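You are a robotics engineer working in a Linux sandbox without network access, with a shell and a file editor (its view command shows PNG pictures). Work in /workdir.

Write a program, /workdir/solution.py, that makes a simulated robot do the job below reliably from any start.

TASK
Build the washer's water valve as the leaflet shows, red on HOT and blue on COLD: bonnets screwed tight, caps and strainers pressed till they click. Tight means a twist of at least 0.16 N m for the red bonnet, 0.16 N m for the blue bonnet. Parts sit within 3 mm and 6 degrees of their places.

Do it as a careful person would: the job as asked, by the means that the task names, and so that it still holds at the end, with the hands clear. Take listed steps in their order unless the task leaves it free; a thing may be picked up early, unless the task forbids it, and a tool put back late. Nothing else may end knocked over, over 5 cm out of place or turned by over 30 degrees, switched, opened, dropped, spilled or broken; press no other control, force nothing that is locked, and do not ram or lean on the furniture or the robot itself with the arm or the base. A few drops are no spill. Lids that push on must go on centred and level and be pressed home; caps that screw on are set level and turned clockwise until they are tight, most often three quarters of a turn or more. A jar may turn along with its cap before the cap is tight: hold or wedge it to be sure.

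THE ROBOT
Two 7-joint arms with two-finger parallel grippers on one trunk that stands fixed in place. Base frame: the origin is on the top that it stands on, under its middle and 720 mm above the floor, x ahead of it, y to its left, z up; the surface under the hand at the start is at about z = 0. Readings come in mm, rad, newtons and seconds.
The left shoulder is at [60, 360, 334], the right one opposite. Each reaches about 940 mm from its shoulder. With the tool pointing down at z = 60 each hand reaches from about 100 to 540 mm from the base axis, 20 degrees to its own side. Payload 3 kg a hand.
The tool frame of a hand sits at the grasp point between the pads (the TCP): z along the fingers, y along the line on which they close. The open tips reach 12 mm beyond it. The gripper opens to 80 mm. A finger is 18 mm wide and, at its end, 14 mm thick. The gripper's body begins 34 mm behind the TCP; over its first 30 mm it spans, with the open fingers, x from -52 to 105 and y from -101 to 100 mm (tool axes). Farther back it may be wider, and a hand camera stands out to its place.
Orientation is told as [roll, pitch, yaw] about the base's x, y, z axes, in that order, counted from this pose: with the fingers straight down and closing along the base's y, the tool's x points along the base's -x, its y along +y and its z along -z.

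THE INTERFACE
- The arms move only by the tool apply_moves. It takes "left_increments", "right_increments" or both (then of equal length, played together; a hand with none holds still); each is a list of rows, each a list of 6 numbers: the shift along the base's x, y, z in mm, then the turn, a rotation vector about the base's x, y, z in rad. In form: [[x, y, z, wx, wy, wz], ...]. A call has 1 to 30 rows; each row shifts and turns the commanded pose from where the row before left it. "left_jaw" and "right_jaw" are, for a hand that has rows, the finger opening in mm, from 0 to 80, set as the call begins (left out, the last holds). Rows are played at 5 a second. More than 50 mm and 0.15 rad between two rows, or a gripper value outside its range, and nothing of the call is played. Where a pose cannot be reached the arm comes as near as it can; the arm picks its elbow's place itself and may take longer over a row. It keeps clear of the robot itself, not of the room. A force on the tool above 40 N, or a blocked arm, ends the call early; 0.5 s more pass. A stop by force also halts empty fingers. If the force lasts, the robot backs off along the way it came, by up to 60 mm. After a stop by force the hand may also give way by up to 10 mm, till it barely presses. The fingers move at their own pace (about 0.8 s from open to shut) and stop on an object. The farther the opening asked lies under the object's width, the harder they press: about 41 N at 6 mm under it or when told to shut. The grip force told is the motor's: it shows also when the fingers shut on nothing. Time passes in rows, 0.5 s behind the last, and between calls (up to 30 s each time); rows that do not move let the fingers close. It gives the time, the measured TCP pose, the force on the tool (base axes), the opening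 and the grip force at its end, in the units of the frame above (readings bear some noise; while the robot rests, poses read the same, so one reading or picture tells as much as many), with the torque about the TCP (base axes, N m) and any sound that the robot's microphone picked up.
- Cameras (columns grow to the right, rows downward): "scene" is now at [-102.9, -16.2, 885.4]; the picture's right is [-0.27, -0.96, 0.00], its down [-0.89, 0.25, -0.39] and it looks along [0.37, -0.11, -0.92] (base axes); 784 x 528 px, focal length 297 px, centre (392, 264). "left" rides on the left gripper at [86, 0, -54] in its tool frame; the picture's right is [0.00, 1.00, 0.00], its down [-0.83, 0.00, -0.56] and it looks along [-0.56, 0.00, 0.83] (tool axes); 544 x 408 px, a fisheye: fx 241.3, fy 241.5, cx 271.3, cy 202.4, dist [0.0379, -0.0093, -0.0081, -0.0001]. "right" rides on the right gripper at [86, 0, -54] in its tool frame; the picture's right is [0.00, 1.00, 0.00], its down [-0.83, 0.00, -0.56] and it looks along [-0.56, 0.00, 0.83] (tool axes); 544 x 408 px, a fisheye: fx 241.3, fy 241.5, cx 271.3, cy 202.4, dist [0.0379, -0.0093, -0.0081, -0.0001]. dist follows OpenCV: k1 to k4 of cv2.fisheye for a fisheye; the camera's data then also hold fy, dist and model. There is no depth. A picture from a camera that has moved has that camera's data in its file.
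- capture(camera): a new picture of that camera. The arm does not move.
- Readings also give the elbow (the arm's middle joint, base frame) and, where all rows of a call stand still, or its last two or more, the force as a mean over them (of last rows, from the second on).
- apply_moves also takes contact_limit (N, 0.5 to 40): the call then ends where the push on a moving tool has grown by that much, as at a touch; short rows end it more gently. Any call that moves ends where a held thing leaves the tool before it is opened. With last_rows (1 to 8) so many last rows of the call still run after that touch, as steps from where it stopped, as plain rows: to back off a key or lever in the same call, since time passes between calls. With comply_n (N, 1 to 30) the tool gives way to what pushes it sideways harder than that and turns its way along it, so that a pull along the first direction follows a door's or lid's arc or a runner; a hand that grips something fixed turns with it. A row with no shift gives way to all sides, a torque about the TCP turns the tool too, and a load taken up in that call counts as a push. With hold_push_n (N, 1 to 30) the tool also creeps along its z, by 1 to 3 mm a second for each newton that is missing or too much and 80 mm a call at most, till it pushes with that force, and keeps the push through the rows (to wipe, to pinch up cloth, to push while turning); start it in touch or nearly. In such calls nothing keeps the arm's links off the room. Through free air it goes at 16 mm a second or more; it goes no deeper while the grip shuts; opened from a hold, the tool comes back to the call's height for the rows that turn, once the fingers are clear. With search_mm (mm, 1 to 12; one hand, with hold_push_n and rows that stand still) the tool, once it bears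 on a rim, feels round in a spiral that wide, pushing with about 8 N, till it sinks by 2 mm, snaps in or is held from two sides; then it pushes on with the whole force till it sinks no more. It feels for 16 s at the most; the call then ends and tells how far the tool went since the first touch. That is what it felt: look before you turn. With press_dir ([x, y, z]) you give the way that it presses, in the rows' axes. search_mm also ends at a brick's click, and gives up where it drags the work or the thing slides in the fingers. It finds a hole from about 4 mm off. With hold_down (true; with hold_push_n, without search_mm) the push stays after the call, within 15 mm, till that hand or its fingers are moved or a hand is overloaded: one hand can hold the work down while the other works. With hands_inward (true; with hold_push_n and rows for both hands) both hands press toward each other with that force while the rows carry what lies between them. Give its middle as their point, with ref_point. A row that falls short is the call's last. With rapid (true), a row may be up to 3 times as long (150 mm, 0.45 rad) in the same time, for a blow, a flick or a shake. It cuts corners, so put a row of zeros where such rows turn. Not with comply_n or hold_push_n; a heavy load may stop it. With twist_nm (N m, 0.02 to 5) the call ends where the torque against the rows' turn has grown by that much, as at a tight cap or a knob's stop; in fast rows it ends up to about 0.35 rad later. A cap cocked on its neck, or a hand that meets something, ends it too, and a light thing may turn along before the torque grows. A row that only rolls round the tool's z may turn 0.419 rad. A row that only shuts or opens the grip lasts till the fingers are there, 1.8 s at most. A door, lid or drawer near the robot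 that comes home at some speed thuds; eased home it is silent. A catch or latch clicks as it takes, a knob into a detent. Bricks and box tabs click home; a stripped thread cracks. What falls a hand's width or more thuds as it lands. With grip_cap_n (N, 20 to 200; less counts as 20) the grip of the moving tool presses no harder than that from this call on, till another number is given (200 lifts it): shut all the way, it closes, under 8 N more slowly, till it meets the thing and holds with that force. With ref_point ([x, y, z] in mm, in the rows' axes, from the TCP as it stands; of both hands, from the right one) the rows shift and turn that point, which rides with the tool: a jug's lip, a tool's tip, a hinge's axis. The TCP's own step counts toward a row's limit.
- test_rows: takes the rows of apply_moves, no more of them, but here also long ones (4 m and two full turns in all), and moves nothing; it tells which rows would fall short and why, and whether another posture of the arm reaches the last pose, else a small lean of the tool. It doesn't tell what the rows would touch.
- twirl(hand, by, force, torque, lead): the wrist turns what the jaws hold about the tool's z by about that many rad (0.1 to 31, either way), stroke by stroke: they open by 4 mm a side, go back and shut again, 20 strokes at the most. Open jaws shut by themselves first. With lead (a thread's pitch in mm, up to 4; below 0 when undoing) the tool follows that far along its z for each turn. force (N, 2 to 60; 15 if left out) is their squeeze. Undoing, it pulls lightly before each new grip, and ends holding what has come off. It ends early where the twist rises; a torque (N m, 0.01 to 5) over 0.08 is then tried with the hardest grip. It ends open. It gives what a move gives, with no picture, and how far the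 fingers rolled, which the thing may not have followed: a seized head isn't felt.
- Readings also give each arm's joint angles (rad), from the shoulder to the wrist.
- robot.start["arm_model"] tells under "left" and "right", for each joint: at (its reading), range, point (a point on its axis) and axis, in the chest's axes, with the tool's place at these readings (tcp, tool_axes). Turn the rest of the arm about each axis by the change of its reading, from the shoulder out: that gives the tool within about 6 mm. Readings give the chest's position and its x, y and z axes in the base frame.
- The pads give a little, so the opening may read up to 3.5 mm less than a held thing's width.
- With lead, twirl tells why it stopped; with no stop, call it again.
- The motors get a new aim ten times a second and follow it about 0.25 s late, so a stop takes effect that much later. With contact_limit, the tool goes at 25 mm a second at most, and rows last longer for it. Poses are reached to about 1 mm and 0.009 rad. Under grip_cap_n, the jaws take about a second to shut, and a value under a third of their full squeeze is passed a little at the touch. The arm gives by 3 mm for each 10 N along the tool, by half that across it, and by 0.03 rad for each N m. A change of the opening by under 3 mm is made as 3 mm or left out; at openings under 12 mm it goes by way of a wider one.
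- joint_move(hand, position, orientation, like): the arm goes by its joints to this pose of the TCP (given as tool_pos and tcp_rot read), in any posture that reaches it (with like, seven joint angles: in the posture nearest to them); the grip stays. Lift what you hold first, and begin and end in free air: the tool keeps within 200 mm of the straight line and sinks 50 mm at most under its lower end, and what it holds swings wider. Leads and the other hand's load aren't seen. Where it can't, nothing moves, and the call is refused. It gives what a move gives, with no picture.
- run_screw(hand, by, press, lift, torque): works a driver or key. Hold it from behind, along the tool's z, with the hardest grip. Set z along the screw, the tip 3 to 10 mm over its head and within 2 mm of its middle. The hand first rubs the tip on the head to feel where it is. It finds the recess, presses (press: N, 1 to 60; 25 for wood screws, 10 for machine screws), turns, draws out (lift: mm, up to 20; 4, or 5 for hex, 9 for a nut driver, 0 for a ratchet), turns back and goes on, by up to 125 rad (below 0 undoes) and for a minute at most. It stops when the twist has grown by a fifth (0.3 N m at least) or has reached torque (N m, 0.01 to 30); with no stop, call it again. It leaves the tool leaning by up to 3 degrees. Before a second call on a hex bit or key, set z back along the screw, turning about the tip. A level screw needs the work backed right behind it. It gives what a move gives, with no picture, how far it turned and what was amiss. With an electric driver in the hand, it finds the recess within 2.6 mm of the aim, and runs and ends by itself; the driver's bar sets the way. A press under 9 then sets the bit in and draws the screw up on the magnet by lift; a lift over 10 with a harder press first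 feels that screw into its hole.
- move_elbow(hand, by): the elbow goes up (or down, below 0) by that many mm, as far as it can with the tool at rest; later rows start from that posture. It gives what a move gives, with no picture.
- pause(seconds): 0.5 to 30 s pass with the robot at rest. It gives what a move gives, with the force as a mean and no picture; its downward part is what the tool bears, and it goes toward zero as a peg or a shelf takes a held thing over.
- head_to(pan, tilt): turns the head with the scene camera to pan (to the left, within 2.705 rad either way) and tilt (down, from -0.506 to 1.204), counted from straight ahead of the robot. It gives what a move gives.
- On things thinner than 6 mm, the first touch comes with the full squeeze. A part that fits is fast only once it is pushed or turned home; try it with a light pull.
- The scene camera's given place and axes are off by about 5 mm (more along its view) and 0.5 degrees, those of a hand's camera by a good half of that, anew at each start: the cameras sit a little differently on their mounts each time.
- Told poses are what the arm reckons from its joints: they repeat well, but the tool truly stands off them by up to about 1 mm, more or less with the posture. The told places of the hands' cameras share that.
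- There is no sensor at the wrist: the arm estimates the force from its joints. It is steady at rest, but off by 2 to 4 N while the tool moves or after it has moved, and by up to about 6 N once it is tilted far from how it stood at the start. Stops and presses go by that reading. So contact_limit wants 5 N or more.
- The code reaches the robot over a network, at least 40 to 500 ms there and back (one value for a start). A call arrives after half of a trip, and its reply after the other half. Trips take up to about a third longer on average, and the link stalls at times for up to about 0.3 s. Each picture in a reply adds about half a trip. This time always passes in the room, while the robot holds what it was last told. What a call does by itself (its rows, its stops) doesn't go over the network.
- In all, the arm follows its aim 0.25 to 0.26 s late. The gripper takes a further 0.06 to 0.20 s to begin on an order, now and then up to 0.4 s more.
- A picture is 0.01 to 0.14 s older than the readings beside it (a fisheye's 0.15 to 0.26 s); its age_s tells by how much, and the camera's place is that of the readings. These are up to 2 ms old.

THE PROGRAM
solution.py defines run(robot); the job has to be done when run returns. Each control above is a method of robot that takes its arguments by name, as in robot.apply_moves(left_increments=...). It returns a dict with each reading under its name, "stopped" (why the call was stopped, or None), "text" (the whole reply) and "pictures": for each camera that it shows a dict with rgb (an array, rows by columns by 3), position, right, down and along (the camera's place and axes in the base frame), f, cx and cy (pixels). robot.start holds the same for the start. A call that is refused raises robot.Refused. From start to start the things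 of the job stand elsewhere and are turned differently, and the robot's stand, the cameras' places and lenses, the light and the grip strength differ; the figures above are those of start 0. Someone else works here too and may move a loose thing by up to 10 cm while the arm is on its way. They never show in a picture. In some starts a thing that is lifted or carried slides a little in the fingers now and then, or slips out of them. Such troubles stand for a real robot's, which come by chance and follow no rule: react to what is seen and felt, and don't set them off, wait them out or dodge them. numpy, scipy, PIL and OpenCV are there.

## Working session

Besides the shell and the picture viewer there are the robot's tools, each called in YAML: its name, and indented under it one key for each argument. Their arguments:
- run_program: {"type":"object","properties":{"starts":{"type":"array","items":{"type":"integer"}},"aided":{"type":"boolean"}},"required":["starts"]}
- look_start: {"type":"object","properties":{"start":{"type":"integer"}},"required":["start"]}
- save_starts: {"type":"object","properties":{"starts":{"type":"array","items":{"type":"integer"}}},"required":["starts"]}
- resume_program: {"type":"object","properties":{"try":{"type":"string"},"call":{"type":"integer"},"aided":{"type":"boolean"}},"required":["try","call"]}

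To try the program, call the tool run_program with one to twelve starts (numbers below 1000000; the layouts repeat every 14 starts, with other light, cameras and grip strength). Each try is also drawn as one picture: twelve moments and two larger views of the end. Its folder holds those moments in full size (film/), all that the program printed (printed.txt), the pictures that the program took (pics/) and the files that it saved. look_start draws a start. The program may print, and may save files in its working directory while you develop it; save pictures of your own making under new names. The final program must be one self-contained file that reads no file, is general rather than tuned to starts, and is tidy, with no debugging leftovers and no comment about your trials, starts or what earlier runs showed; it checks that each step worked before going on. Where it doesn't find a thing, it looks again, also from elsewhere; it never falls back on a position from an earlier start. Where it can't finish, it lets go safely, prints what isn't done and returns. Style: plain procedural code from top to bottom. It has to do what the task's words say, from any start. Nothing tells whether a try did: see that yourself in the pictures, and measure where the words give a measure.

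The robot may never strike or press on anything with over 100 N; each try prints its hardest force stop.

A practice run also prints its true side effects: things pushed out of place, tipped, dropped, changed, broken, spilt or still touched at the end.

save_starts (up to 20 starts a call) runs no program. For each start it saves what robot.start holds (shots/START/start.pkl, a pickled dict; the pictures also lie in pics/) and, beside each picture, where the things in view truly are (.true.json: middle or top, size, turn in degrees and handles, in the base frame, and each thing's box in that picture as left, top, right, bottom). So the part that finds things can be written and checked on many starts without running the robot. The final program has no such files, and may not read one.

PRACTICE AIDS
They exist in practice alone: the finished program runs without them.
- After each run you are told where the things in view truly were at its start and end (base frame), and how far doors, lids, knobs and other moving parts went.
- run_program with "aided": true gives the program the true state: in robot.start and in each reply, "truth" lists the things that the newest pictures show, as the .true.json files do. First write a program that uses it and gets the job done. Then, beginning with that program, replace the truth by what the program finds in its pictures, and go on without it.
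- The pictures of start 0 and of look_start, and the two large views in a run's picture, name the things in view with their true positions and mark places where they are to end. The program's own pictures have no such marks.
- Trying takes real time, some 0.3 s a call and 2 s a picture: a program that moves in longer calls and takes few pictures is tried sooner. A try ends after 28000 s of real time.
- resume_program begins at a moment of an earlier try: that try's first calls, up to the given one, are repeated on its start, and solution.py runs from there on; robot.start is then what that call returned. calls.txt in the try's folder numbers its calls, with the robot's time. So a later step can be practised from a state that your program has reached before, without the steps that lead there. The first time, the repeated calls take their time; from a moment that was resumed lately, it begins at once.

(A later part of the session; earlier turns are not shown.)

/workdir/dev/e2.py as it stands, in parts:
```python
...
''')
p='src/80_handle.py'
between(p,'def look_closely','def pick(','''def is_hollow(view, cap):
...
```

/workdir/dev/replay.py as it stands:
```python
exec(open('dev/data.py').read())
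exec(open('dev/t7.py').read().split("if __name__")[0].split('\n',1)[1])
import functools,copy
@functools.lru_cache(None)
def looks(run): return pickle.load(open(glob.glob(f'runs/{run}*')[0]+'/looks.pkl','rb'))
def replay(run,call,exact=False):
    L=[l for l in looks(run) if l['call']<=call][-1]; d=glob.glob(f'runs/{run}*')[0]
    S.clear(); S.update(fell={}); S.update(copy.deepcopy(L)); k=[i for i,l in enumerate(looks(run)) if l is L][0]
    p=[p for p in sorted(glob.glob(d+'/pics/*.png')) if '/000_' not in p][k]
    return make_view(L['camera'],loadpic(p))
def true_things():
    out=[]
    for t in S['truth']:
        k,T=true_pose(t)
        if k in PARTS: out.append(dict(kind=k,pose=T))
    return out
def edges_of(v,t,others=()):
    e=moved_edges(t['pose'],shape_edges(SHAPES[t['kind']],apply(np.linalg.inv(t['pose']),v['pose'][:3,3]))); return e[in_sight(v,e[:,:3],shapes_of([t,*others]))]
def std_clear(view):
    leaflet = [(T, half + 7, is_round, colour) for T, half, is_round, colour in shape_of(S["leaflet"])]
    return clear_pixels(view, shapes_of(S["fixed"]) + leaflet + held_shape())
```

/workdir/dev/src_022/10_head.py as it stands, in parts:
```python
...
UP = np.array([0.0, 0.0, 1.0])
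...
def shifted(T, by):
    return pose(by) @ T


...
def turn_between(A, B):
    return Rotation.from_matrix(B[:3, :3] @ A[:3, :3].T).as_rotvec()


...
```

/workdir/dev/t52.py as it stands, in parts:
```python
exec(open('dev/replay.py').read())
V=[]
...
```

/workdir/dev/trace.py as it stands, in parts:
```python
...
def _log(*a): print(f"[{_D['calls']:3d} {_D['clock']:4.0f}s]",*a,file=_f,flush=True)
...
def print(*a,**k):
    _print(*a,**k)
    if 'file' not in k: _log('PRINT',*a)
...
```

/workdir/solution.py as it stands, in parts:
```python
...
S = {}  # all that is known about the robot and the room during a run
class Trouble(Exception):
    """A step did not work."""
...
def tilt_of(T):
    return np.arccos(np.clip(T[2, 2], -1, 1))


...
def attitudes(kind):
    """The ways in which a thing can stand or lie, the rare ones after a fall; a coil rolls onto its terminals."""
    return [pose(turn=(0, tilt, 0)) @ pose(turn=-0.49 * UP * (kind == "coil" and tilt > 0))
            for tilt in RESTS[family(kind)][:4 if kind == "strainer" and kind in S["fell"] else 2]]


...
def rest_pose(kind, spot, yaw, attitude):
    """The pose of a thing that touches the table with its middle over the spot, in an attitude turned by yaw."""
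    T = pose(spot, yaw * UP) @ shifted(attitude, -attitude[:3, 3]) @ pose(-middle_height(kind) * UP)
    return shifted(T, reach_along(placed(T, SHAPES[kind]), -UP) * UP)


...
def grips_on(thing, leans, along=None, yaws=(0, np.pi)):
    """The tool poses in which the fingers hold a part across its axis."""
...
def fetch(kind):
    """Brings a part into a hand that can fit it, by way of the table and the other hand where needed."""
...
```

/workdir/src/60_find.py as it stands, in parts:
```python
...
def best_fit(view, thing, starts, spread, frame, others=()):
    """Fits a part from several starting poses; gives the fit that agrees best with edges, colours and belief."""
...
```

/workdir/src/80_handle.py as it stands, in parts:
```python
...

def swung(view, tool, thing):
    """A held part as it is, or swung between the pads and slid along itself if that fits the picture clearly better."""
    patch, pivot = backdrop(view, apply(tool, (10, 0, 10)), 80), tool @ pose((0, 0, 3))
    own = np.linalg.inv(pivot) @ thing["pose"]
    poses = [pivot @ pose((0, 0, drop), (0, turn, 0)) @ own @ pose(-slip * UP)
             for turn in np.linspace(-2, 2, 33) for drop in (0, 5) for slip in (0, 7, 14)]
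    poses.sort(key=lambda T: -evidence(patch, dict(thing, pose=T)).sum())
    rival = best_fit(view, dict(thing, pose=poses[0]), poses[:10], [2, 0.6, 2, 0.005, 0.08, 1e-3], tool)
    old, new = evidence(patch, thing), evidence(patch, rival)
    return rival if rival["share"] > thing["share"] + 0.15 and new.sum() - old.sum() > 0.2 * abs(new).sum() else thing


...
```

```bash
cd /workdir && cut -c1-170 runs/024_start844/log.txt | grep -v '    valve' | sed -n '/install red bonnet/,/install plunger red/p'
```

```text
[110  234s] install red bonnet red
[110  234s]   pick red bonnet right [ 283.1 -523.5   17.5] lean 0.70 tilt 1.87
[115  246s]     fit red bonnet moved [0.1 0.4 0.1] [-0.  -0.   1.1] share 0.91 no truth est yaw -89 tilt 107
[115  246s]     fit red bonnet moved [-0.2  0.1  0.1] [-0.  -0.   0.7] share 0.94 no truth est yaw -89 tilt 107
[115  246s]   NOT AS PLANNED w 79.9
[115  246s]   pick red bonnet right [ 261.8 -533.6   17.5] lean 0.70 tilt 1.87
[118  255s]     fit red bonnet moved [-0.7 -0.4  0. ] [-0.  -0.   1.2] share 0.90 no truth est yaw -89 tilt 107
[118  255s]     fit red bonnet moved [ 0.7 -0.3  0. ] [-0.  -0.   0.4] share 0.94 no truth est yaw -88 tilt 107
[123  266s]   picked w 14.9
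[123  266s]   put right 0.37
[128  276s]     fit red bonnet moved [-0.2  0.4 -0.3] [ 0.  -0.5 -0. ] share 0.95 no truth est yaw 150 tilt 21
[130  283s]     lower [-0.3 -0.8  1.3]
[135  289s]   was put [ 339.5 -379.1  124.1] cpu 5s
[135  289s]   pick red bonnet left [ 339.4 -381.9   42. ] lean -0.00 tilt 0.00
[143  308s]     fit red bonnet moved [-0.8  0.1  0. ] [-0. -0. -0.] share 0.80 no truth est yaw -0 tilt 0
[143  308s]     fit red bonnet moved [-0.3 -0.1  0. ] [-0. -0. -0.] share 0.81 no truth est yaw -0 tilt 0
[148  320s]   picked w 15.2
[148  320s]   fit_part left  0
[154  327s]     fit red bonnet moved [-0.3  0.  -1.2] [-0.   0.2  0. ] share 0.77 no truth est yaw -0 tilt 0
[156  332s]     lower [-0.1  0.2  7. ]
[157  372s]      twirl {'by': 12, 'force': 30, 'torque': 0.22, 'lead': 2.0} [ 266.7 -170.8   86.4] F [1.2, -0.8, 0.1] w 25.1 None {'fingers rolled': 12.008, 'strokes': 5}
[158  408s]      twirl {'by': 12, 'force': 30, 'torque': 0.22, 'lead': 2.0} [ 267.  -170.4   84.5] F [0.4, 0.8, 0.9] w 25.4 the twist at the wrist rose to the torque aske
[161  413s] install blue bonnet blue
[161  413s]   pick blue bonnet left [148.8 120.   14.5] lean -0.00 tilt 1.87
[166  426s]     fit blue bonnet moved [-0.6 -0.3  0.1] [-0.   0.  -0.1] share 0.78 no truth est yaw 37 tilt 107
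[166  426s]     fit blue bonnet moved [-0.2 -0.3  0.2] [-0.   0.  -0.5] share 0.77 no truth est yaw 38 tilt 107
[171  437s]   picked w 14.5
[171  437s]   put left 1.87
[172  445s] REFUSED joint_move it found no way there; nothing moved [1.01, 0.2, 0.21, 2.6, 0.33, 0.25, 1.14]
[172  445s] REFUSED joint_move it found no way there; nothing moved [0.72, 0.22, 0.59, 2.64, 1.28, -0.03, 0.44]
[178  453s]     fit blue bonnet moved [-0.3  0.1 -1.7] [-0.   0.6 -0. ] share 0.54 no truth est yaw 11 tilt 108
[178  453s]     fit blue bonnet moved [-0.8  0.1 -1.2] [0.  5.8 0. ] share 0.58 no truth est yaw 11 tilt 114
[180  461s]     lower [-0.2 -0.   1.3]
[185  468s]   was put [213.5 -53.3  90.5] cpu 11s
[185  468s]   pick blue bonnet left [215.1 -57.6  16.4] lean 0.25 tilt 1.87
[188  476s]     fit blue bonnet moved [0.2 0.4 0.2] [ 0.  -0.   1.2] share 0.87 no truth est yaw 16 tilt 107
[188  476s]     fit blue bonnet moved [0.9 0.7 0.2] [ 0. -0.  1.] share 0.88 no truth est yaw 16 tilt 107
[193  487s]   picked w 15.2
[193  487s]   put left 1.87
[196  490s]     fit blue bonnet moved [ 0.3  0.2 -1.1] [ 0.1 -0.4 -0. ] share 0.63 no truth est yaw 45 tilt 107
[198  497s]     lower [ 0.6 -0.4  0.8]
[203  503s]   was put [186.5 -71.1  92.2] cpu 3s
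[203  503s]   pick blue bonnet left [186.8 -71.6  17.5] lean 0.70 tilt 1.87
[207  515s]     fit blue bonnet moved [0.5 0.  0. ] [ 0.  -0.  -0.8] share 0.93 no truth est yaw 44 tilt 107
[207  515s]     fit blue bonnet moved [ 0.2 -0.1 -0. ] [ 0.  -0.  -0.8] share 0.94 no truth est yaw 44 tilt 107
[212  526s]   picked w 15.2
[212  526s]   put left 0.37
[217  539s]     fit blue bonnet moved [-0.8  0.5 -0.3] [-0.2 -1.1  0. ] share 0.75 no truth est yaw -180 tilt 20
[219  545s]     lower [ 0.1 -0.6  0.9]
[224  551s]   was put [154.8 -56.3 123.1] cpu 5s
[224  551s]   pick blue bonnet left [155.5 -58.3  42. ] lean -0.00 tilt 0.00
[227  555s]     fit blue bonnet moved [-0.7  0.3  0. ] [-0. -0. -0.] share 0.79 no truth est yaw -0 tilt 0
[227  555s]     fit blue bonnet moved [ 0.4 -0.6  0. ] [-0. -0.  0.] share 0.80 no truth est yaw 0 tilt 0
[232  567s]   picked w 15.5
[232  567s]   fit_part left  0
[236  572s]     fit blue bonnet moved [ 0.3  0.6 -0.1] [-0.2  0.2 -0. ] share 0.75 no truth est yaw 15 tilt 0
[238  576s]     lower [0.  0.1 6.9]
[239  624s]      twirl {'by': 12, 'force': 30, 'torque': 0.22, 'lead': 2.0} [ 323.2 -227.9   87.2] F [1.0, 1.8, -0.6] w 25.7 None {'fingers rolled': 12.008, 'strokes': 6}
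[240  659s]      twirl {'by': 12, 'force': 30, 'torque': 0.22, 'lead': 2.0} [ 323.6 -227.7   85.9] F [3.0, 0.1, -0.9] w 25.7 the twist at the wrist rose to the torque ask
[243  664s] install plunger red
```

```bash
cd /workdir && cat > dev/inject2.py <<'E'

# ======== development only: make the belief about a held part wrong, as after a swing
_INJ={'done':set()}
def _level_belief(kind,ring_first):
    t={'kind':kind,'pose':rest_pose(kind,(0,0,0),0,attitudes(kind)[1])}
    Hs=[np.linalg.inv(T)@t['pose'] for T in grips_on(t,[0])]
    return t['pose'],[H for H in Hs if (H[0,2]<0)==ring_first][0]
_put=put
def put(hand,attitude):
    k=S['held']['kind']
    if 'bonnet' in k and tilt_of(attitude)<0.4 and tilt_of(S['held']['attitude'])>1 and (k,1) not in _INJ['done']:
        _INJ['done'].add((k,1)); attitude,H=_level_belief(k,S['held']['pose'][0,2]<0)
        _log('INJECT partial swing',np.degrees(np.arccos(H[:3,2]@S['held']['pose'][:3,2]))); S['held']['pose']=H
    _put(hand,attitude)
_fit_part=fit_part
def fit_part(attempt):
    k=S['held']['kind']
    if 'bonnet' in k and (k,2) not in _INJ['done']:
        _INJ['done'].add((k,2)); attitude,H=_level_belief(k,'red' in k); S['held']['pose']=H; S['held']['attitude']=attitude
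        _log('INJECT full swing'); put(S['working'],attitude); fetch(k)
    _fit_part(attempt)
_install=install
def install(*a):
    if a[0]=='plunger': raise Trouble('enough')
    _install(*a)
E
cat src/*.py dev/trace.py dev/inject2.py > solution.py; python -c "import solution"
```

```text
(no output)
```

run_program:
  starts: [842,845,847,849]
  aided: true

```text
start 842: the program ran to its end; ended at 646 s after 238 calls; force stops 0; side effects: none; picture: runs/025_start842/film.png
truly, at the start (base frame, mm): black diaphragm middle [334.0, 119.0, 9.0], turned -174.0 degrees; steel plunger middle [158.0, 123.0, 32.0], turned -151.0 degrees; solenoid coil middle [543.0, 276.0, 17.0], turned -162.0 degrees; black diaphragm middle [58.0, -131.0, 9.0], turned -154.0 degrees; solenoid coil middle [205.0, 384.0, 17.0], turned -105.0 degrees; red bonnet middle [260.0, -11.0, 16.0], turned 98.0 degrees; red coil cap middle [623.0, 438.0, 13.0], turned -123.0 degrees; inlet strainer middle [485.0, 402.0, 14.0], turned -129.0 degrees; blue bonnet middle [373.0, 351.0, 16.0], turned 176.0 degrees; blue coil cap middle [155.0, -58.0, 13.0], turned 15.0 degrees; inlet strainer middle [328.0, 18.0, 14.0], turned -25.0 degrees; leaflet middle [600.0, 59.0, 133.0], turned -140.0 degrees
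truly, at the end (base frame, mm): black diaphragm middle [324.0, 227.0, 52.0], turned -173.0 degrees; steel plunger middle [158.0, 123.0, 32.0], turned -151.0 degrees; solenoid coil middle [543.0, 276.0, 17.0], turned -162.0 degrees; steel plunger middle [109.0, 96.0, 32.0], turned -151.0 degrees; solenoid coil middle [205.0, 384.0, 17.0], turned -105.0 degrees; red bonnet middle [324.0, 228.0, 72.0], turned 21.0 degrees; red coil cap middle [623.0, 438.0, 13.0], turned -123.0 degrees; inlet strainer middle [485.0, 402.0, 14.0], turned -129.0 degrees; blue bonnet middle [267.0, 171.0, 72.0], turned 51.0 degrees; blue coil cap middle [155.0, -58.0, 13.0], turned 15.0 degrees; inlet strainer middle [328.0, 18.0, 14.0], turned -25.0 degrees
Stopped: enough.
Not done: plunger on the red side, plunger on the blue side, coil on the red side, coil on the blue side, cap on the red side, cap on the blue side, strainer on the red side, strainer on the blue side

start 845: the program ran to its end; ended at 714 s after 247 calls; force stops 0; side effects: none; picture: runs/025_start845/film.png
truly, at the start (base frame, mm): black diaphragm middle [169.0, 48.0, 9.0], turned -45.0 degrees; steel plunger middle [409.0, -302.0, 32.0], turned -39.0 degrees; solenoid coil middle [247.0, -38.0, 17.0], turned 111.0 degrees; black diaphragm middle [665.0, -274.0, 9.0], turned 87.0 degrees; steel plunger middle [452.0, -338.0, 32.0], turned -39.0 degrees; solenoid coil middle [421.0, -178.0, 17.0], turned 107.0 degrees; red bonnet middle [431.0, -497.0, 16.0], turned -67.0 degrees; red coil cap middle [333.0, -115.0, 13.0], turned -164.0 degrees; inlet strainer middle [95.0, -45.0, 14.0], turned 121.0 degrees; blue bonnet middle [238.0, 100.0, 16.0], turned 33.0 degrees; blue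 coil cap middle [373.0, -363.0, 13.0], turned -84.0 degrees; inlet strainer middle [514.0, -326.0, 14.0], turned 44.0 degrees; leaflet middle [558.0, 2.0, 133.0], turned -29.0 degrees; plunger holder middle [430.0, -320.0, 11.0], turned -39.0 degrees
truly, at the end (base frame, mm): steel plunger middle [409.0, -302.0, 32.0], turned -39.0 degrees; solenoid coil middle [247.0, -38.0, 17.0], turned 111.0 degrees; black diaphragm middle [323.0, -228.0, 52.0], turned 69.0 degrees; steel plunger middle [452.0, -338.0, 32.0], turned -39.0 degrees; solenoid coil middle [421.0, -178.0, 17.0], turned 107.0 degrees; red bonnet middle [267.0, -171.0, 72.0], turned -73.0 degrees; red coil cap middle [333.0, -115.0, 13.0], turned -164.0 degrees; inlet strainer middle [95.0, -45.0, 14.0], turned 121.0 degrees; blue bonnet middle [324.0, -228.0, 72.0], turned -97.0 degrees; blue coil cap middle [373.0, -363.0, 13.0], turned -84.0 degrees; inlet strainer middle [514.0, -326.0, 14.0], turned 44.0 degrees; leaflet middle [558.0, 2.0, 133.0], turned -29.0 degrees
Stopped: enough.
Not done: plunger on the red side, plunger on the blue side, coil on the red side, coil on the blue side, cap on the red side, cap on the blue side, strainer on the red side, strainer on the blue side

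start 847: the program ran to its end; ended at 732 s after 283 calls; force stops 0; side effects: none; picture: runs/025_start847/film.png
truly, at the start (base frame, mm): black diaphragm middle [96.0, -107.0, 9.0], turned 16.0 degrees; steel plunger middle [395.0, -381.0, 32.0], turned -63.0 degrees; solenoid coil middle [140.0, 137.0, 17.0], turned 110.0 degrees; black diaphragm middle [478.0, -342.0, 9.0], turned 119.0 degrees; steel plunger middle [420.0, -431.0, 32.0], turned -63.0 degrees; solenoid coil middle [353.0, -97.0, 17.0], turned 162.0 degrees; red bonnet middle [653.0, -357.0, 16.0], turned -75.0 degrees; red coil cap middle [176.0, -264.0, 13.0], turned 41.0 degrees; inlet strainer middle [274.0, -87.0, 14.0], turned -132.0 degrees; blue bonnet middle [244.0, -29.0, 16.0], turned -103.0 degrees; blue coil cap middle [120.0, -191.0, 13.0], turned 29.0 degrees; inlet strainer middle [308.0, -323.0, 14.0], turned 55.0 degrees; leaflet middle [499.0, 28.0, 133.0], turned -43.0 degrees; plunger holder middle [407.0, -406.0, 11.0], turned -63.0 degrees
truly, at the end (base frame, mm): black diaphragm middle [324.0, -228.0, 52.0], turned 17.0 degrees; steel plunger middle [395.0, -381.0, 32.0], turned -63.0 degrees; solenoid coil middle [140.0, 137.0, 17.0], turned 110.0 degrees; steel plunger middle [420.0, -431.0, 32.0], turned -63.0 degrees; solenoid coil middle [353.0, -97.0, 17.0], turned 162.0 degrees; red bonnet middle [267.0, -171.0, 72.0], turned -85.0 degrees; red coil cap middle [176.0, -264.0, 13.0], turned 41.0 degrees; inlet strainer middle [274.0, -87.0, 14.0], turned -132.0 degrees; blue bonnet middle [324.0, -228.0, 72.0], turned -112.0 degrees; blue coil cap middle [120.0, -191.0, 13.0], turned 29.0 degrees; inlet strainer middle [308.0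, -323.0, 14.0], turned 55.0 degrees; leaflet middle [499.0, 28.0, 133.0], turned -43.0 degrees
the red bonnet slipped out of the fingers; trying again
the fingers do not feel the blue bonnet where it was seen; trying again
Stopped: enough.
Not done: plunger on the red side, plunger on the blue side, coil on the red side, coil on the blue side, cap on the red side, cap on the blue side, strainer on the red side, strainer on the blue side

start 849: the program ran to its end; ended at 729 s after 250 calls; force stops 0; side effects: none; picture: runs/025_start849/film.png
truly, at the start (base frame, mm): black diaphragm middle [605.0, 310.0, 9.0], turned -116.0 degrees; steel plunger middle [246.0, 9.0, 32.0], turned -149.0 degrees; solenoid coil middle [207.0, 286.0, 17.0], turned -61.0 degrees; black diaphragm middle [28.0, -114.0, 9.0], turned 79.0 degrees; steel plunger middle [199.0, -20.0, 32.0], turned -149.0 degrees; solenoid coil middle [426.0, 286.0, 17.0], turned 118.0 degrees; red bonnet middle [351.0, 80.0, 16.0], turned 171.0 degrees; red coil cap middle [379.0, 353.0, 13.0], turned -146.0 degrees; inlet strainer middle [353.0, 440.0, 14.0], turned -152.0 degrees; blue bonnet middle [501.0, 252.0, 16.0], turned 89.0 degrees; blue coil cap middle [415.0, 159.0, 13.0], turned 154.0 degrees; inlet strainer middle [338.0, -99.0, 14.0], turned 175.0 degrees; leaflet middle [572.0, 41.0, 133.0], turned -143.0 degrees
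truly, at the end (base frame, mm): steel plunger middle [246.0, 9.0, 32.0], turned -149.0 degrees; solenoid coil middle [207.0, 286.0, 17.0], turned -61.0 degrees; black diaphragm middle [268.0, 171.0, 52.0], turned 81.0 degrees; steel plunger middle [199.0, -20.0, 32.0], turned -149.0 degrees; solenoid coil middle [426.0, 286.0, 17.0], turned 118.0 degrees; red bonnet middle [324.0, 228.0, 72.0], turned 72.0 degrees; red coil cap middle [379.0, 353.0, 13.0], turned -146.0 degrees; inlet strainer middle [353.0, 440.0, 14.0], turned -152.0 degrees; blue bonnet middle [267.0, 171.0, 72.0], turned 50.0 degrees; blue coil cap middle [415.0, 159.0, 13.0], turned 154.0 degrees; inlet strainer middle [338.0, -99.0, 14.0], turned 175.0 degrees; plunger holder middle [222.0, -6.0, 11.0], turned -149.0 degrees
there is no place to set the blue bonnet down; trying again
Stopped: enough.
Not done: plunger on the red side, plunger on the blue side, coil on the red side, coil on the blue side, cap on the red side, cap on the blue side, strainer on the red side, strainer on the blue side
```

```bash
cd /workdir && for s in 842 845 847 849; do echo == $s; cut -c1-175 runs/025_start$s/log.txt | grep -v '    valve\|REFUSED' | awk '/INJECT/{p=1} p{print} /was put|PRINT/{p=0}'; done
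```

```text
== 842
[ 91  206s] INJECT partial swing 40.10704565915766
[ 91  206s]   put right 1.87
[ 96  212s]     fit red bonnet moved [-0.2  0.2  0.2] [-0.  -0.3 -0. ] share 0.25 true-est [  0.1   3.5 -10.8] tilt 67 yaw -89.0 est yaw 90 tilt 107
[ 96  212s]     fit red bonnet moved [-4.1  0.1  3.5] [ 0.1 -4.5 -0. ] share 0.77 true-est [ 0.1  0.6 -1.5] tilt 67 yaw -89.0 est yaw 90 tilt 67
[101  227s]     fit red bonnet moved [-0.6 -0.   0.3] [ 0.1 -0.3 -0. ] share 0.75 true-est [-0.7 -0.1 -1.2] tilt 21 yaw 1.0 est yaw -180 tilt 21
[103  234s]     lower [0.4 0.4 1.4]
[108  240s]   was put [231.1  60.5 123. ] cpu 11s
[116  258s] INJECT full swing
[116  258s]   put right 1.87
[119  262s]     fit red bonnet moved [ 0.1 -0.3  0.1] [-0.  -0.2 -0. ] share 0.16 true-est [-10.   -6.5 -13.1] tilt 0 yaw 15.0 est yaw -150 tilt 107
[119  262s]     fit red bonnet moved [ 2.   0.7 -1.6] [-0.2  2.5 -0. ] share 0.55 true-est [0.6 0.3 3. ] tilt 0 yaw 15.0 est yaw -150 tilt 5
[122  267s]     fit red bonnet moved [ 0.1 -0.3  0.5] [-0.   0.1 -0. ] share 0.52 true-est [0.2 0.2 2.9] tilt 6 yaw 15.0 est yaw -150 tilt 1
[122  267s]     fit red bonnet moved [ 0.6  0.2 -2.1] [ 0.1 -3.4 -0. ] share 0.56 true-est [-1.8 -0.6  0.8] tilt 6 yaw 15.0 est yaw -150 tilt 3
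[124  275s]     lower [-0.   0.7 -1.2]
[129  281s]   was put [413.6 152.  121.3] cpu 6s
[174  443s] INJECT partial swing 22.91831180523293
[174  443s]   put right 1.87
[177  447s]     fit blue bonnet moved [-0.2  0.2  0. ] [ 0.   0.6 -0. ] share 0.42 true-est [-1.  -2.  -7.7] tilt 83 yaw 128.0 est yaw -120 tilt 106
[177  447s]     fit blue bonnet moved [ 3.1  0.  -2.2] [-0.   1.6 -0. ] share 0.70 true-est [ 0.1 -0.2 -0.8] tilt 83 yaw 128.0 est yaw -120 tilt 83
[183  458s]     fit blue bonnet moved [-0.5 -0.8  0.4] [ 0.   0.9 -0. ] share 0.70 true-est [-0.9  0.9  0.1] tilt 21 yaw -13.0 est yaw 150 tilt 20
[185  466s]     lower [ 0.9 -0.   0.3]
[190  472s]   was put [392.8 313.8 123.2] cpu 8s
[199  490s] INJECT full swing
[199  490s]   put right 1.87
[202  493s]     fit blue bonnet moved [0.2 0.5 0.9] [-0.  -0.4 -0. ] share 0.36 true-est [-10.    4.7 -11.8] tilt 0 yaw -30.0 est yaw 150 tilt 107
[202  493s]     fit blue bonnet moved [ 0.5 -0.7  0.2] [0.1 3.4 0. ] share 0.46 true-est [-1.2  0.3  4.4] tilt 0 yaw -30.0 est yaw 150 tilt 4
[205  504s]     fit blue bonnet moved [-0.1 -0.3  0. ] [0.  0.1 0. ] share 0.30 true-est [-10.3  -5.6 -12.2] tilt 0 yaw 30.0 est yaw -150 tilt 107
[205  504s]     fit blue bonnet moved [ 2.2 -0.2 -1.7] [-0.   1.3 -0. ] share 0.50 true-est [0.7 0.9 2.3] tilt 0 yaw 30.0 est yaw -150 tilt 5
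[208  511s]     fit blue bonnet moved [ 0.3  0.2 -0.2] [0.  0.2 0. ] share 0.47 true-est [1.  0.8 2.1] tilt 6 yaw 45.0 est yaw -135 tilt 0
[208  511s]     fit blue bonnet moved [ 1.9 -0.2 -1.6] [0.1 3.7 0. ] share 0.58 true-est [0.7 0.8 0.4] tilt 6 yaw 45.0 est yaw -135 tilt 4
[210  520s]     lower [ 0.3  0.9 -0.3]
[215  526s]   was put [370.4 107.5 119.7] cpu 15s
== 845
[ 92  220s] INJECT partial swing 22.92199159947755
[ 92  220s]   put right 1.87
[ 95  226s]     fit red bonnet moved [-0.3  0.6  0.5] [-0.   0.2  0. ] share 0.46 true-est [ 2.3 -1.3 -6.6] tilt 84 yaw 133.0 est yaw -45 tilt 107
[ 95  226s]     fit red bonnet moved [ 4.6  0.5 -0.1] [-0.   2.9  0. ] share 0.70 true-est [-0.   1.7 -3.3] tilt 84 yaw 133.0 est yaw -45 tilt 83
[ 99  239s]     fit red bonnet moved [ 0.3 -0.7 -0.1] [-0.  -0.1 -0. ] share 0.68 true-est [-1.6 -0.5 -2.2] tilt 22 yaw -15.0 est yaw 165 tilt 20
[101  249s]     lower [ 0.4 -0.3  3.3]
[106  255s]   was put [ 516.  -241.1  120.1] cpu 17s
[118  286s] INJECT full swing
[118  286s]   put left 1.87
[121  290s]     fit red bonnet moved [-0.   0.5 -0.6] [0.  0.3 0. ] share 0.09 true-est [ -9.4  -7.7 -14.5] tilt 0 yaw -79.0 est yaw -135 tilt 108
[121  290s]     fit red bonnet moved [ 2.  -0.1 -2. ] [0.2 1.9 0. ] share 0.45 true-est [-1.   0.7  1.9] tilt 0 yaw -79.0 est yaw -135 tilt 5
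[124  296s]     fit red bonnet moved [ 0.1 -0.1 -0.1] [ 0.  -0.4  0. ] share 0.49 true-est [-1.2  0.5  2.6] tilt 6 yaw -80.0 est yaw -135 tilt 0
[124  296s]     fit red bonnet moved [-0.1  0.  -0.6] [ 0.  -1.1  0. ] share 0.48 true-est [-1.5  0.2  2. ] tilt 6 yaw -80.0 est yaw -135 tilt 1
[126  305s]     lower [-0.  -0.5 -0. ]
[131  312s]   was put [ 515.7 -242.9  120.3] cpu 10s
[179  499s] INJECT partial swing 22.918311805232975
[179  499s]   put left 1.87
[182  504s]     fit blue bonnet moved [-0.3  0.4 -0.5] [-0.   0.6  0. ] share 0.44 true-est [ 3.5  0.2 -8. ] tilt 84 yaw 112.0 est yaw 0 tilt 107
[182  504s]     fit blue bonnet moved [ 3.6  0.2 -2.7] [-0.   1.3 -0. ] share 0.67 true-est [ 1.   0.3 -1.3] tilt 84 yaw 112.0 est yaw 0 tilt 84
[188  520s]     fit blue bonnet moved [-0.7 -0.5  0. ] [0.  0.4 0. ] share 0.74 true-est [-0.1  2.   0.4] tilt 21 yaw -106.0 est yaw 90 tilt 20
[190  527s]     lower [-0.3  0.1 -0.4]
[195  534s]   was put [197.4  43.  122.5] cpu 12s
[204  553s] INJECT full swing
[204  553s]   put left 1.87
[208  562s]     fit blue bonnet moved [ 0.2 -0.4  5. ] [ 0.  0. -0.] share 0.31 true-est [-3.7 13.3 -8.2] tilt 0 yaw -105.0 est yaw 105 tilt 107
[208  562s]     fit blue bonnet moved [-0.9  0.1 -2.7] [ 0. -4.  0.] share 0.40 true-est [ 0.3 -2.   1.1] tilt 0 yaw -105.0 est yaw 105 tilt 11
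[212  572s]     fit blue bonnet moved [0.  0.1 4.5] [-0.  0. -0.] share 0.03 true-est [ 3.5 12.5 -3.4] tilt 0 yaw -136.0 est yaw 75 tilt 107
[212  572s]     fit blue bonnet moved [-0.9  0.3 -2.4] [0. 1. 0.] share 0.49 true-est [-1.  -3.1  1.1] tilt 0 yaw -136.0 est yaw 75 tilt 13
[217  584s]     fit blue bonnet moved [ 0.3 -0.4 -0.1] [0.1 0.2 0. ] share 0.48 true-est [ 0.6 -3.4  0.4] tilt 11 yaw -107.0 est yaw 105 tilt 1
[217  584s]     fit blue bonnet moved [ 2.9 -0.  -2.8] [0.1 7.6 0. ] share 0.74 true-est [ 0.2 -1.7 -2.7] tilt 11 yaw -107.0 est yaw 105 tilt 6
[219  593s]     lower [ 0.1 -0.7  2.9]
[224  599s]   was put [174.2 -35.1 118. ] cpu 21s
== 847
[ 96  214s] INJECT partial swing 22.91831180523296
[ 96  214s]   put right 1.87
[ 99  220s]     fit red bonnet moved [-0.4  0.4 -0.9] [-0.   0.4  0. ] share 0.41 true-est [ 1.7 -2.3 -7.5] tilt 84 yaw 127.0 est yaw -60 tilt 107
[ 99  220s]     fit red bonnet moved [ 4.4 -0.2 -2.6] [0.  2.6 0. ] share 0.73 true-est [-0.1  0.2 -1.3] tilt 84 yaw 127.0 est yaw -60 tilt 82
[101  229s]     lower [-0.3  0.2 11.2]
[105  234s]     fit red bonnet moved [-0.4 -0.3  4.2] [ 0.  -0.9 -0. ] share 0.59 true-est [ 2.  -3.2 -1.3] tilt 91 yaw -48.0 est yaw -60 tilt 108
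[107  240s]     lower [0.2 0.  6.8]
[112  246s]   was put [ 459.5 -248.8   89. ] cpu 11s
[144  318s] INJECT full swing
[144  318s]   put left 1.87
[147  321s]     fit red bonnet moved [ 0.  -0.   0.2] [-0.  -0.1 -0. ] share 0.04 true-est [  3.5 -13.  -13.5] tilt 0 yaw -74.0 est yaw -75 tilt 107
[147  321s]     fit red bonnet moved [ 1.9  0.1 -1.5] [-0.   2.4 -0. ] share 0.45 true-est [ 0.1 -0.6  2.5] tilt 0 yaw -74.0 est yaw -75 tilt 5
[150  326s]     fit red bonnet moved [ 0. -0. -0.] [-0.1  0.1 -0. ] share 0.50 true-est [ 0.1 -0.6  2.9] tilt 5 yaw -74.0 est yaw -75 tilt 0
[150  326s]     fit red bonnet moved [ 1.1 -0.2 -3. ] [ 0.1 -4.6 -0. ] share 0.59 true-est [ 1.1 -3.6 -0. ] tilt 5 yaw -74.0 est yaw -75 tilt 4
[152  335s]     lower [ 0.2 -0.5 -1.1]
[157  342s]   was put [ 430.3 -168.3  120. ] cpu 10s
[199  498s] INJECT partial swing 22.918311805232975
[199  498s]   put left 1.87
[202  502s]     fit blue bonnet moved [-0.4 -0.  -1.3] [-0.   0.6  0. ] share 0.38 true-est [ 0.2 -3.3 -7.5] tilt 84 yaw 79.0 est yaw -90 tilt 107
[202  502s]     fit blue bonnet moved [5.7 0.9 1. ] [-0.  7. -0.] share 0.81 true-est [ 1.1  0.4 -0.1] tilt 84 yaw 79.0 est yaw -90 tilt 78
[207  522s]     fit blue bonnet moved [ 0.4 -0.5 -0.2] [ 0.  -1.2 -0. ] share 0.70 true-est [-0.2 -0.9 -0.5] tilt 21 yaw -46.0 est yaw 135 tilt 16
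[209  528s]     lower [0.2 0.5 2.2]
[214  535s]   was put [198.8  19.4 120. ] cpu 16s
[241  586s] INJECT full swing
[241  586s]   put left 1.87
[244  588s]     fit blue bonnet moved [0.1 0.4 5.3] [-0.   0.2  0. ] share 0.33 true-est [-9.8 -6.9 -7.9] tilt 0 yaw -26.0 est yaw -150 tilt 107
[244  588s]     fit blue bonnet moved [-2.3  0.3 -3. ] [-0.1 -6.2  0. ] share 0.47 true-est [4.2 0.9 1.1] tilt 0 yaw -26.0 est yaw -150 tilt 13
[247  597s]     fit blue bonnet moved [0.  0.  0.4] [ 0.  -0.6 -0. ] share 0.30 true-est [-6.1  9.8 -7.3] tilt 0 yaw -116.0 est yaw 120 tilt 108
[247  597s]     fit blue bonnet moved [-1.3 -0.6 -3. ] [ 0.2 -1.6  0. ] share 0.46 true-est [ 1.9 -3.3  0.6] tilt 0 yaw -116.0 est yaw 120 tilt 9
[250  604s]     fit blue bonnet moved [ 0.  -0.1  0. ] [ 0.1 -0.4  0. ] share 0.59 true-est [ 0.9 -3.  -0.3] tilt 11 yaw -132.0 est yaw 105 tilt 2
[252  612s]     lower [-0.2 -0.2  3.2]
[257  618s]   was put [223.   -8.2 117.8] cpu 15s
== 849
[108  265s] INJECT partial swing 22.918311805232943
[108  265s]   put right 1.87
[112  270s]     fit red bonnet moved [-0.1 -0.2 -0.5] [-0.  -0.2  0. ] share 0.38 true-est [-2.4 -0.2 -6.6] tilt 84 yaw 18.0 est yaw -165 tilt 108
[112  270s]     fit red bonnet moved [ 4.7 -0.6  0.8] [-0.   3.5 -0. ] share 0.86 true-est [ 0.8  1.4 -2.7] tilt 84 yaw 18.0 est yaw -165 tilt 83
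[117  284s]     fit red bonnet moved [0.4 0.2 0.5] [-0.  -0.3 -0. ] share 0.78 true-est [-0.5 -0.7 -1.6] tilt 21 yaw 60.0 est yaw -120 tilt 20
[119  291s]     lower [-0.   0.1  3. ]
[124  298s]   was put [136.8  54.  118.8] cpu 11s
[133  319s] INJECT full swing
[133  319s]   put right 1.87
[136  322s]     fit red bonnet moved [-0. -0.  0.] [ 0. -0.  0.] share 0.00 true-est [-12.2  -2.7 -14.1] tilt 0 yaw 69.0 est yaw -165 tilt 107
[136  322s]     fit red bonnet moved [ 4.3  0.4 -2.7] [0.  6.2 0. ] share 0.78 true-est [-0.4  0.8  0.8] tilt 0 yaw 69.0 est yaw -165 tilt 1
[139  328s]     fit red bonnet moved [ 0.8  0.  -1.8] [ 0.   0.8 -0. ] share 0.74 true-est [-0.1  1.1 -0.6] tilt 0 yaw 69.0 est yaw -165 tilt 1
[141  336s]     lower [-0.6  0.2  0.5]
[146  343s]   was put [183.5 100.9 120.1] cpu 6s
[178  482s] INJECT partial swing 22.918311805232975
[178  482s]   put left 1.87
[181  488s]     fit blue bonnet moved [-0.5  0.4 -1.1] [-0.   0.6  0. ] share 0.42 true-est [-0.1  2.9 -7.3] tilt 84 yaw -112.0 est yaw 75 tilt 107
[181  488s]     fit blue bonnet moved [ 3.7 -0.1 -2.6] [0.  1.6 0. ] share 0.55 true-est [-0.6  0.6 -0.6] tilt 84 yaw -112.0 est yaw 75 tilt 83
[183  497s]     lower [-0.   0.4 12.4]
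[184  499s] PRINT there is no place to set the blue bonnet down; trying again
[184  499s] INJECT full swing
[184  499s]   put left 1.87
[187  506s]     fit blue bonnet moved [-0.1  0.4  0.2] [-0.   0.5  0. ] share 0.42 true-est [-0.   2.8 -5. ] tilt 90 yaw 147.0 est yaw 75 tilt 107
[187  506s]     fit blue bonnet moved [ 3.9 -0.1  6.8] [ 0.  11.3 -0. ] share 0.79 true-est [-0.9 -0.9 -2.5] tilt 90 yaw 147.0 est yaw 75 tilt 88
[189  515s]     lower [ 0.1 -0.6 10.4]
[193  520s]     fit blue bonnet moved [-0.3 -0.2  0.7] [0.  0.6 0. ] share 0.44 true-est [-0.9  2.9 -4.7] tilt 91 yaw 166.0 est yaw 105 tilt 106
[193  520s]     fit blue bonnet moved [ 4.  -0.1  6.5] [ 0.  11.1  0. ] share 0.83 true-est [ 0.1 -0.8 -2.3] tilt 91 yaw 166.0 est yaw 105 tilt 88
[195  529s]     lower [ 0.3  0.  10.1]
[200  535s]   was put [478.3 225.2  90.5] cpu 10s
```

```bash
cd /workdir && cat > dev/t53.py <<'E'
exec(open('dev/replay.py').read())
import inspect
src=open('src/80_handle.py').read(); a=src.index('def swung('); b=src.index('    return rival if',a)
exec(src[a:b].replace('def swung','def swung2')+'    return rival,(new.sum()-old.sum())/abs(new).sum()\n')
for run in sorted(os.path.basename(d) for d in glob.glob('runs/02[2345]*'))[int(sys.argv[1])::2]:
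  for L in looks(run):
    if not L['held'] or L['camera']!=L['working']: continue
    if '023_start844' in run and 262<L['call']<362: continue
    v=replay(run,L['call']); h=S['working']; tool=S['tool'][h]
    if S['jaw'][h]<3: continue
    before=dict(S['held'],pose=tool@S['held']['pose'])
    a=best_fit(v,before,[shifted(before["pose"], -drop * UP) for drop in np.arange(0, 10, 1.5)],[0.5, 0.6, 1, 0.005, 0.02, 1e-3],tool)
    if a['share']>0.66: continue
    r,de=swung2(v,tool,a)
    print(run[1:3],run[-3:],L['call'],before['kind'],f"tilt {tilt_of(before['pose']):.2f} s{a['share']:.2f} ds {r['share']-a['share']:+.2f} de {de:+.2f} turn {np.degrees(turn_between(before['pose'],r['pose'])@tool[:3,1]):.0f}",flush=True)
E
(python dev/t53.py 0 > /tmp/a0.txt &  python dev/t53.py 1 > /tmp/a1.txt; wait); cat /tmp/a0.txt /tmp/a1.txt | awk '{for(i=1;i<=NF;i++) if($i=="de") print $(i+1), $0}' | sort -g | cut -d' ' -f2-
```

```text
23 841 138 blue bonnet tilt 1.87 s0.60 ds +0.17 de -0.05 turn -18
22 727 123 blue bonnet tilt 1.87 s0.65 ds +0.21 de -0.02 turn -12
23 844 191 red bonnet tilt 0.37 s0.52 ds +0.29 de -0.02 turn 5
23 853 245 coil tilt 0.00 s0.65 ds -0.03 de -0.02 turn 1
24 844 196 blue bonnet tilt 1.87 s0.63 ds +0.06 de -0.02 turn -9
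23 840 195 blue bonnet tilt 0.00 s0.64 ds -0.02 de +0.00 turn -0
23 843 199 blue bonnet tilt 1.87 s0.53 ds -0.06 de +0.00 turn -2
23 845 138 blue bonnet tilt 1.87 s0.64 ds +0.07 de +0.00 turn 0
23 852 195 blue bonnet tilt 0.00 s0.55 ds +0.07 de +0.00 turn -4
23 852 280 coil tilt 0.00 s0.66 ds +0.03 de +0.00 turn -1
24 844 178 blue bonnet tilt 1.88 s0.54 ds +0.04 de +0.00 turn 6
25 842 122 red bonnet tilt 0.01 s0.52 ds +0.04 de +0.00 turn -3
25 845 124 red bonnet tilt 0.01 s0.49 ds -0.01 de -0.00 turn -1
22 725 139 blue bonnet tilt 1.87 s0.60 ds +0.04 de +0.01 turn -3
23 843 222 blue bonnet tilt 0.37 s0.62 ds +0.26 de +0.01 turn 3
23 844 170 red bonnet tilt 1.87 s0.61 ds +0.02 de +0.01 turn 6
23 847 147 blue bonnet tilt 0.37 s0.61 ds +0.23 de +0.01 turn 2
25 842 158 blue bonnet tilt 1.87 s0.59 ds +0.09 de +0.01 turn -5
25 847 150 red bonnet tilt 0.01 s0.50 ds +0.09 de +0.01 turn -4
22 739 143 blue bonnet tilt 1.87 s0.46 ds -0.04 de +0.02 turn -3
23 848 92 red bonnet tilt 0.37 s0.63 ds +0.13 de +0.02 turn 2
23 853 155 blue bonnet tilt 0.37 s0.54 ds +0.24 de +0.02 turn 2
25 849 238 blue bonnet tilt 0.00 s0.66 ds +0.14 de +0.02 turn -4
23 845 94 red bonnet tilt 0.37 s0.60 ds +0.17 de +0.03 turn 2
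23 847 102 red bonnet tilt 0.37 s0.60 ds +0.21 de +0.03 turn 2
23 849 107 red bonnet tilt 0.37 s0.57 ds +0.09 de +0.03 turn 2
23 841 97 red bonnet tilt 0.37 s0.59 ds +0.18 de +0.04 turn 2
22 739 334 blue cap tilt 0.00 s0.59 ds +0.36 de +0.05 turn 2
25 849 187 blue bonnet tilt 1.88 s0.42 ds +0.37 de +0.05 turn 19
25 849 193 blue bonnet tilt 1.87 s0.44 ds +0.39 de +0.05 turn 19
23 841 118 red bonnet tilt 0.00 s0.64 ds +0.04 de +0.06 turn 1
25 842 208 blue bonnet tilt 0.00 s0.47 ds +0.11 de +0.06 turn 4
22 739 92 red bonnet tilt 0.37 s0.52 ds +0.29 de +0.07 turn 3
25 849 181 blue bonnet tilt 1.87 s0.42 ds +0.13 de +0.07 turn 24
25 847 250 blue bonnet tilt 0.05 s0.59 ds +0.19 de +0.08 turn 4
25 847 105 red bonnet tilt 1.87 s0.59 ds +0.21 de +0.09 turn 17
25 845 217 blue bonnet tilt 0.03 s0.48 ds +0.27 de +0.10 turn 8
25 847 99 red bonnet tilt 1.87 s0.41 ds +0.33 de +0.18 turn 24
25 845 95 red bonnet tilt 1.87 s0.46 ds +0.23 de +0.24 turn 25
25 847 202 blue bonnet tilt 1.87 s0.38 ds +0.43 de +0.25 turn 29
25 845 182 blue bonnet tilt 1.87 s0.44 ds +0.23 de +0.30 turn 23
25 849 112 red bonnet tilt 1.87 s0.38 ds +0.48 de +0.32 turn 25
25 842 177 blue bonnet tilt 1.87 s0.42 ds +0.28 de +0.41 turn 24
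25 842 96 red bonnet tilt 1.87 s0.25 ds +0.52 de +0.41 turn -41
25 847 244 blue bonnet tilt 1.87 s0.33 ds +0.14 de +0.61 turn 94
25 842 202 blue bonnet tilt 1.87 s0.36 ds +0.09 de +0.66 turn 103
25 847 247 blue bonnet tilt 1.87 s0.30 ds +0.15 de +0.72 turn 98
25 845 212 blue bonnet tilt 1.87 s0.03 ds +0.46 de +0.76 turn 94
25 845 208 blue bonnet tilt 1.87 s0.31 ds +0.09 de +0.86 turn 96
23 844 241 blue bonnet tilt 1.87 s0.19 ds +0.28 de +0.88 turn -95
23 844 253 blue bonnet tilt 1.87 s0.22 ds +0.42 de +0.92 turn -103
23 844 259 blue bonnet tilt 1.87 s0.16 ds +0.60 de +0.94 turn -106
23 844 247 blue bonnet tilt 1.87 s0.23 ds +0.22 de +0.97 turn -97
25 842 205 blue bonnet tilt 1.87 s0.30 ds +0.20 de +1.00 turn 102
23 844 235 blue bonnet tilt 1.87 s0.26 ds +0.54 de +1.25 turn -108
25 849 136 red bonnet tilt 1.87 s0.00 ds +0.78 de +1.34 turn -108
25 842 119 red bonnet tilt 1.87 s0.16 ds +0.39 de +1.35 turn -112
25 845 121 red bonnet tilt 1.87 s0.09 ds +0.37 de +1.37 turn -112
25 847 147 red bonnet tilt 1.87 s0.04 ds +0.41 de +1.43 turn -112
```

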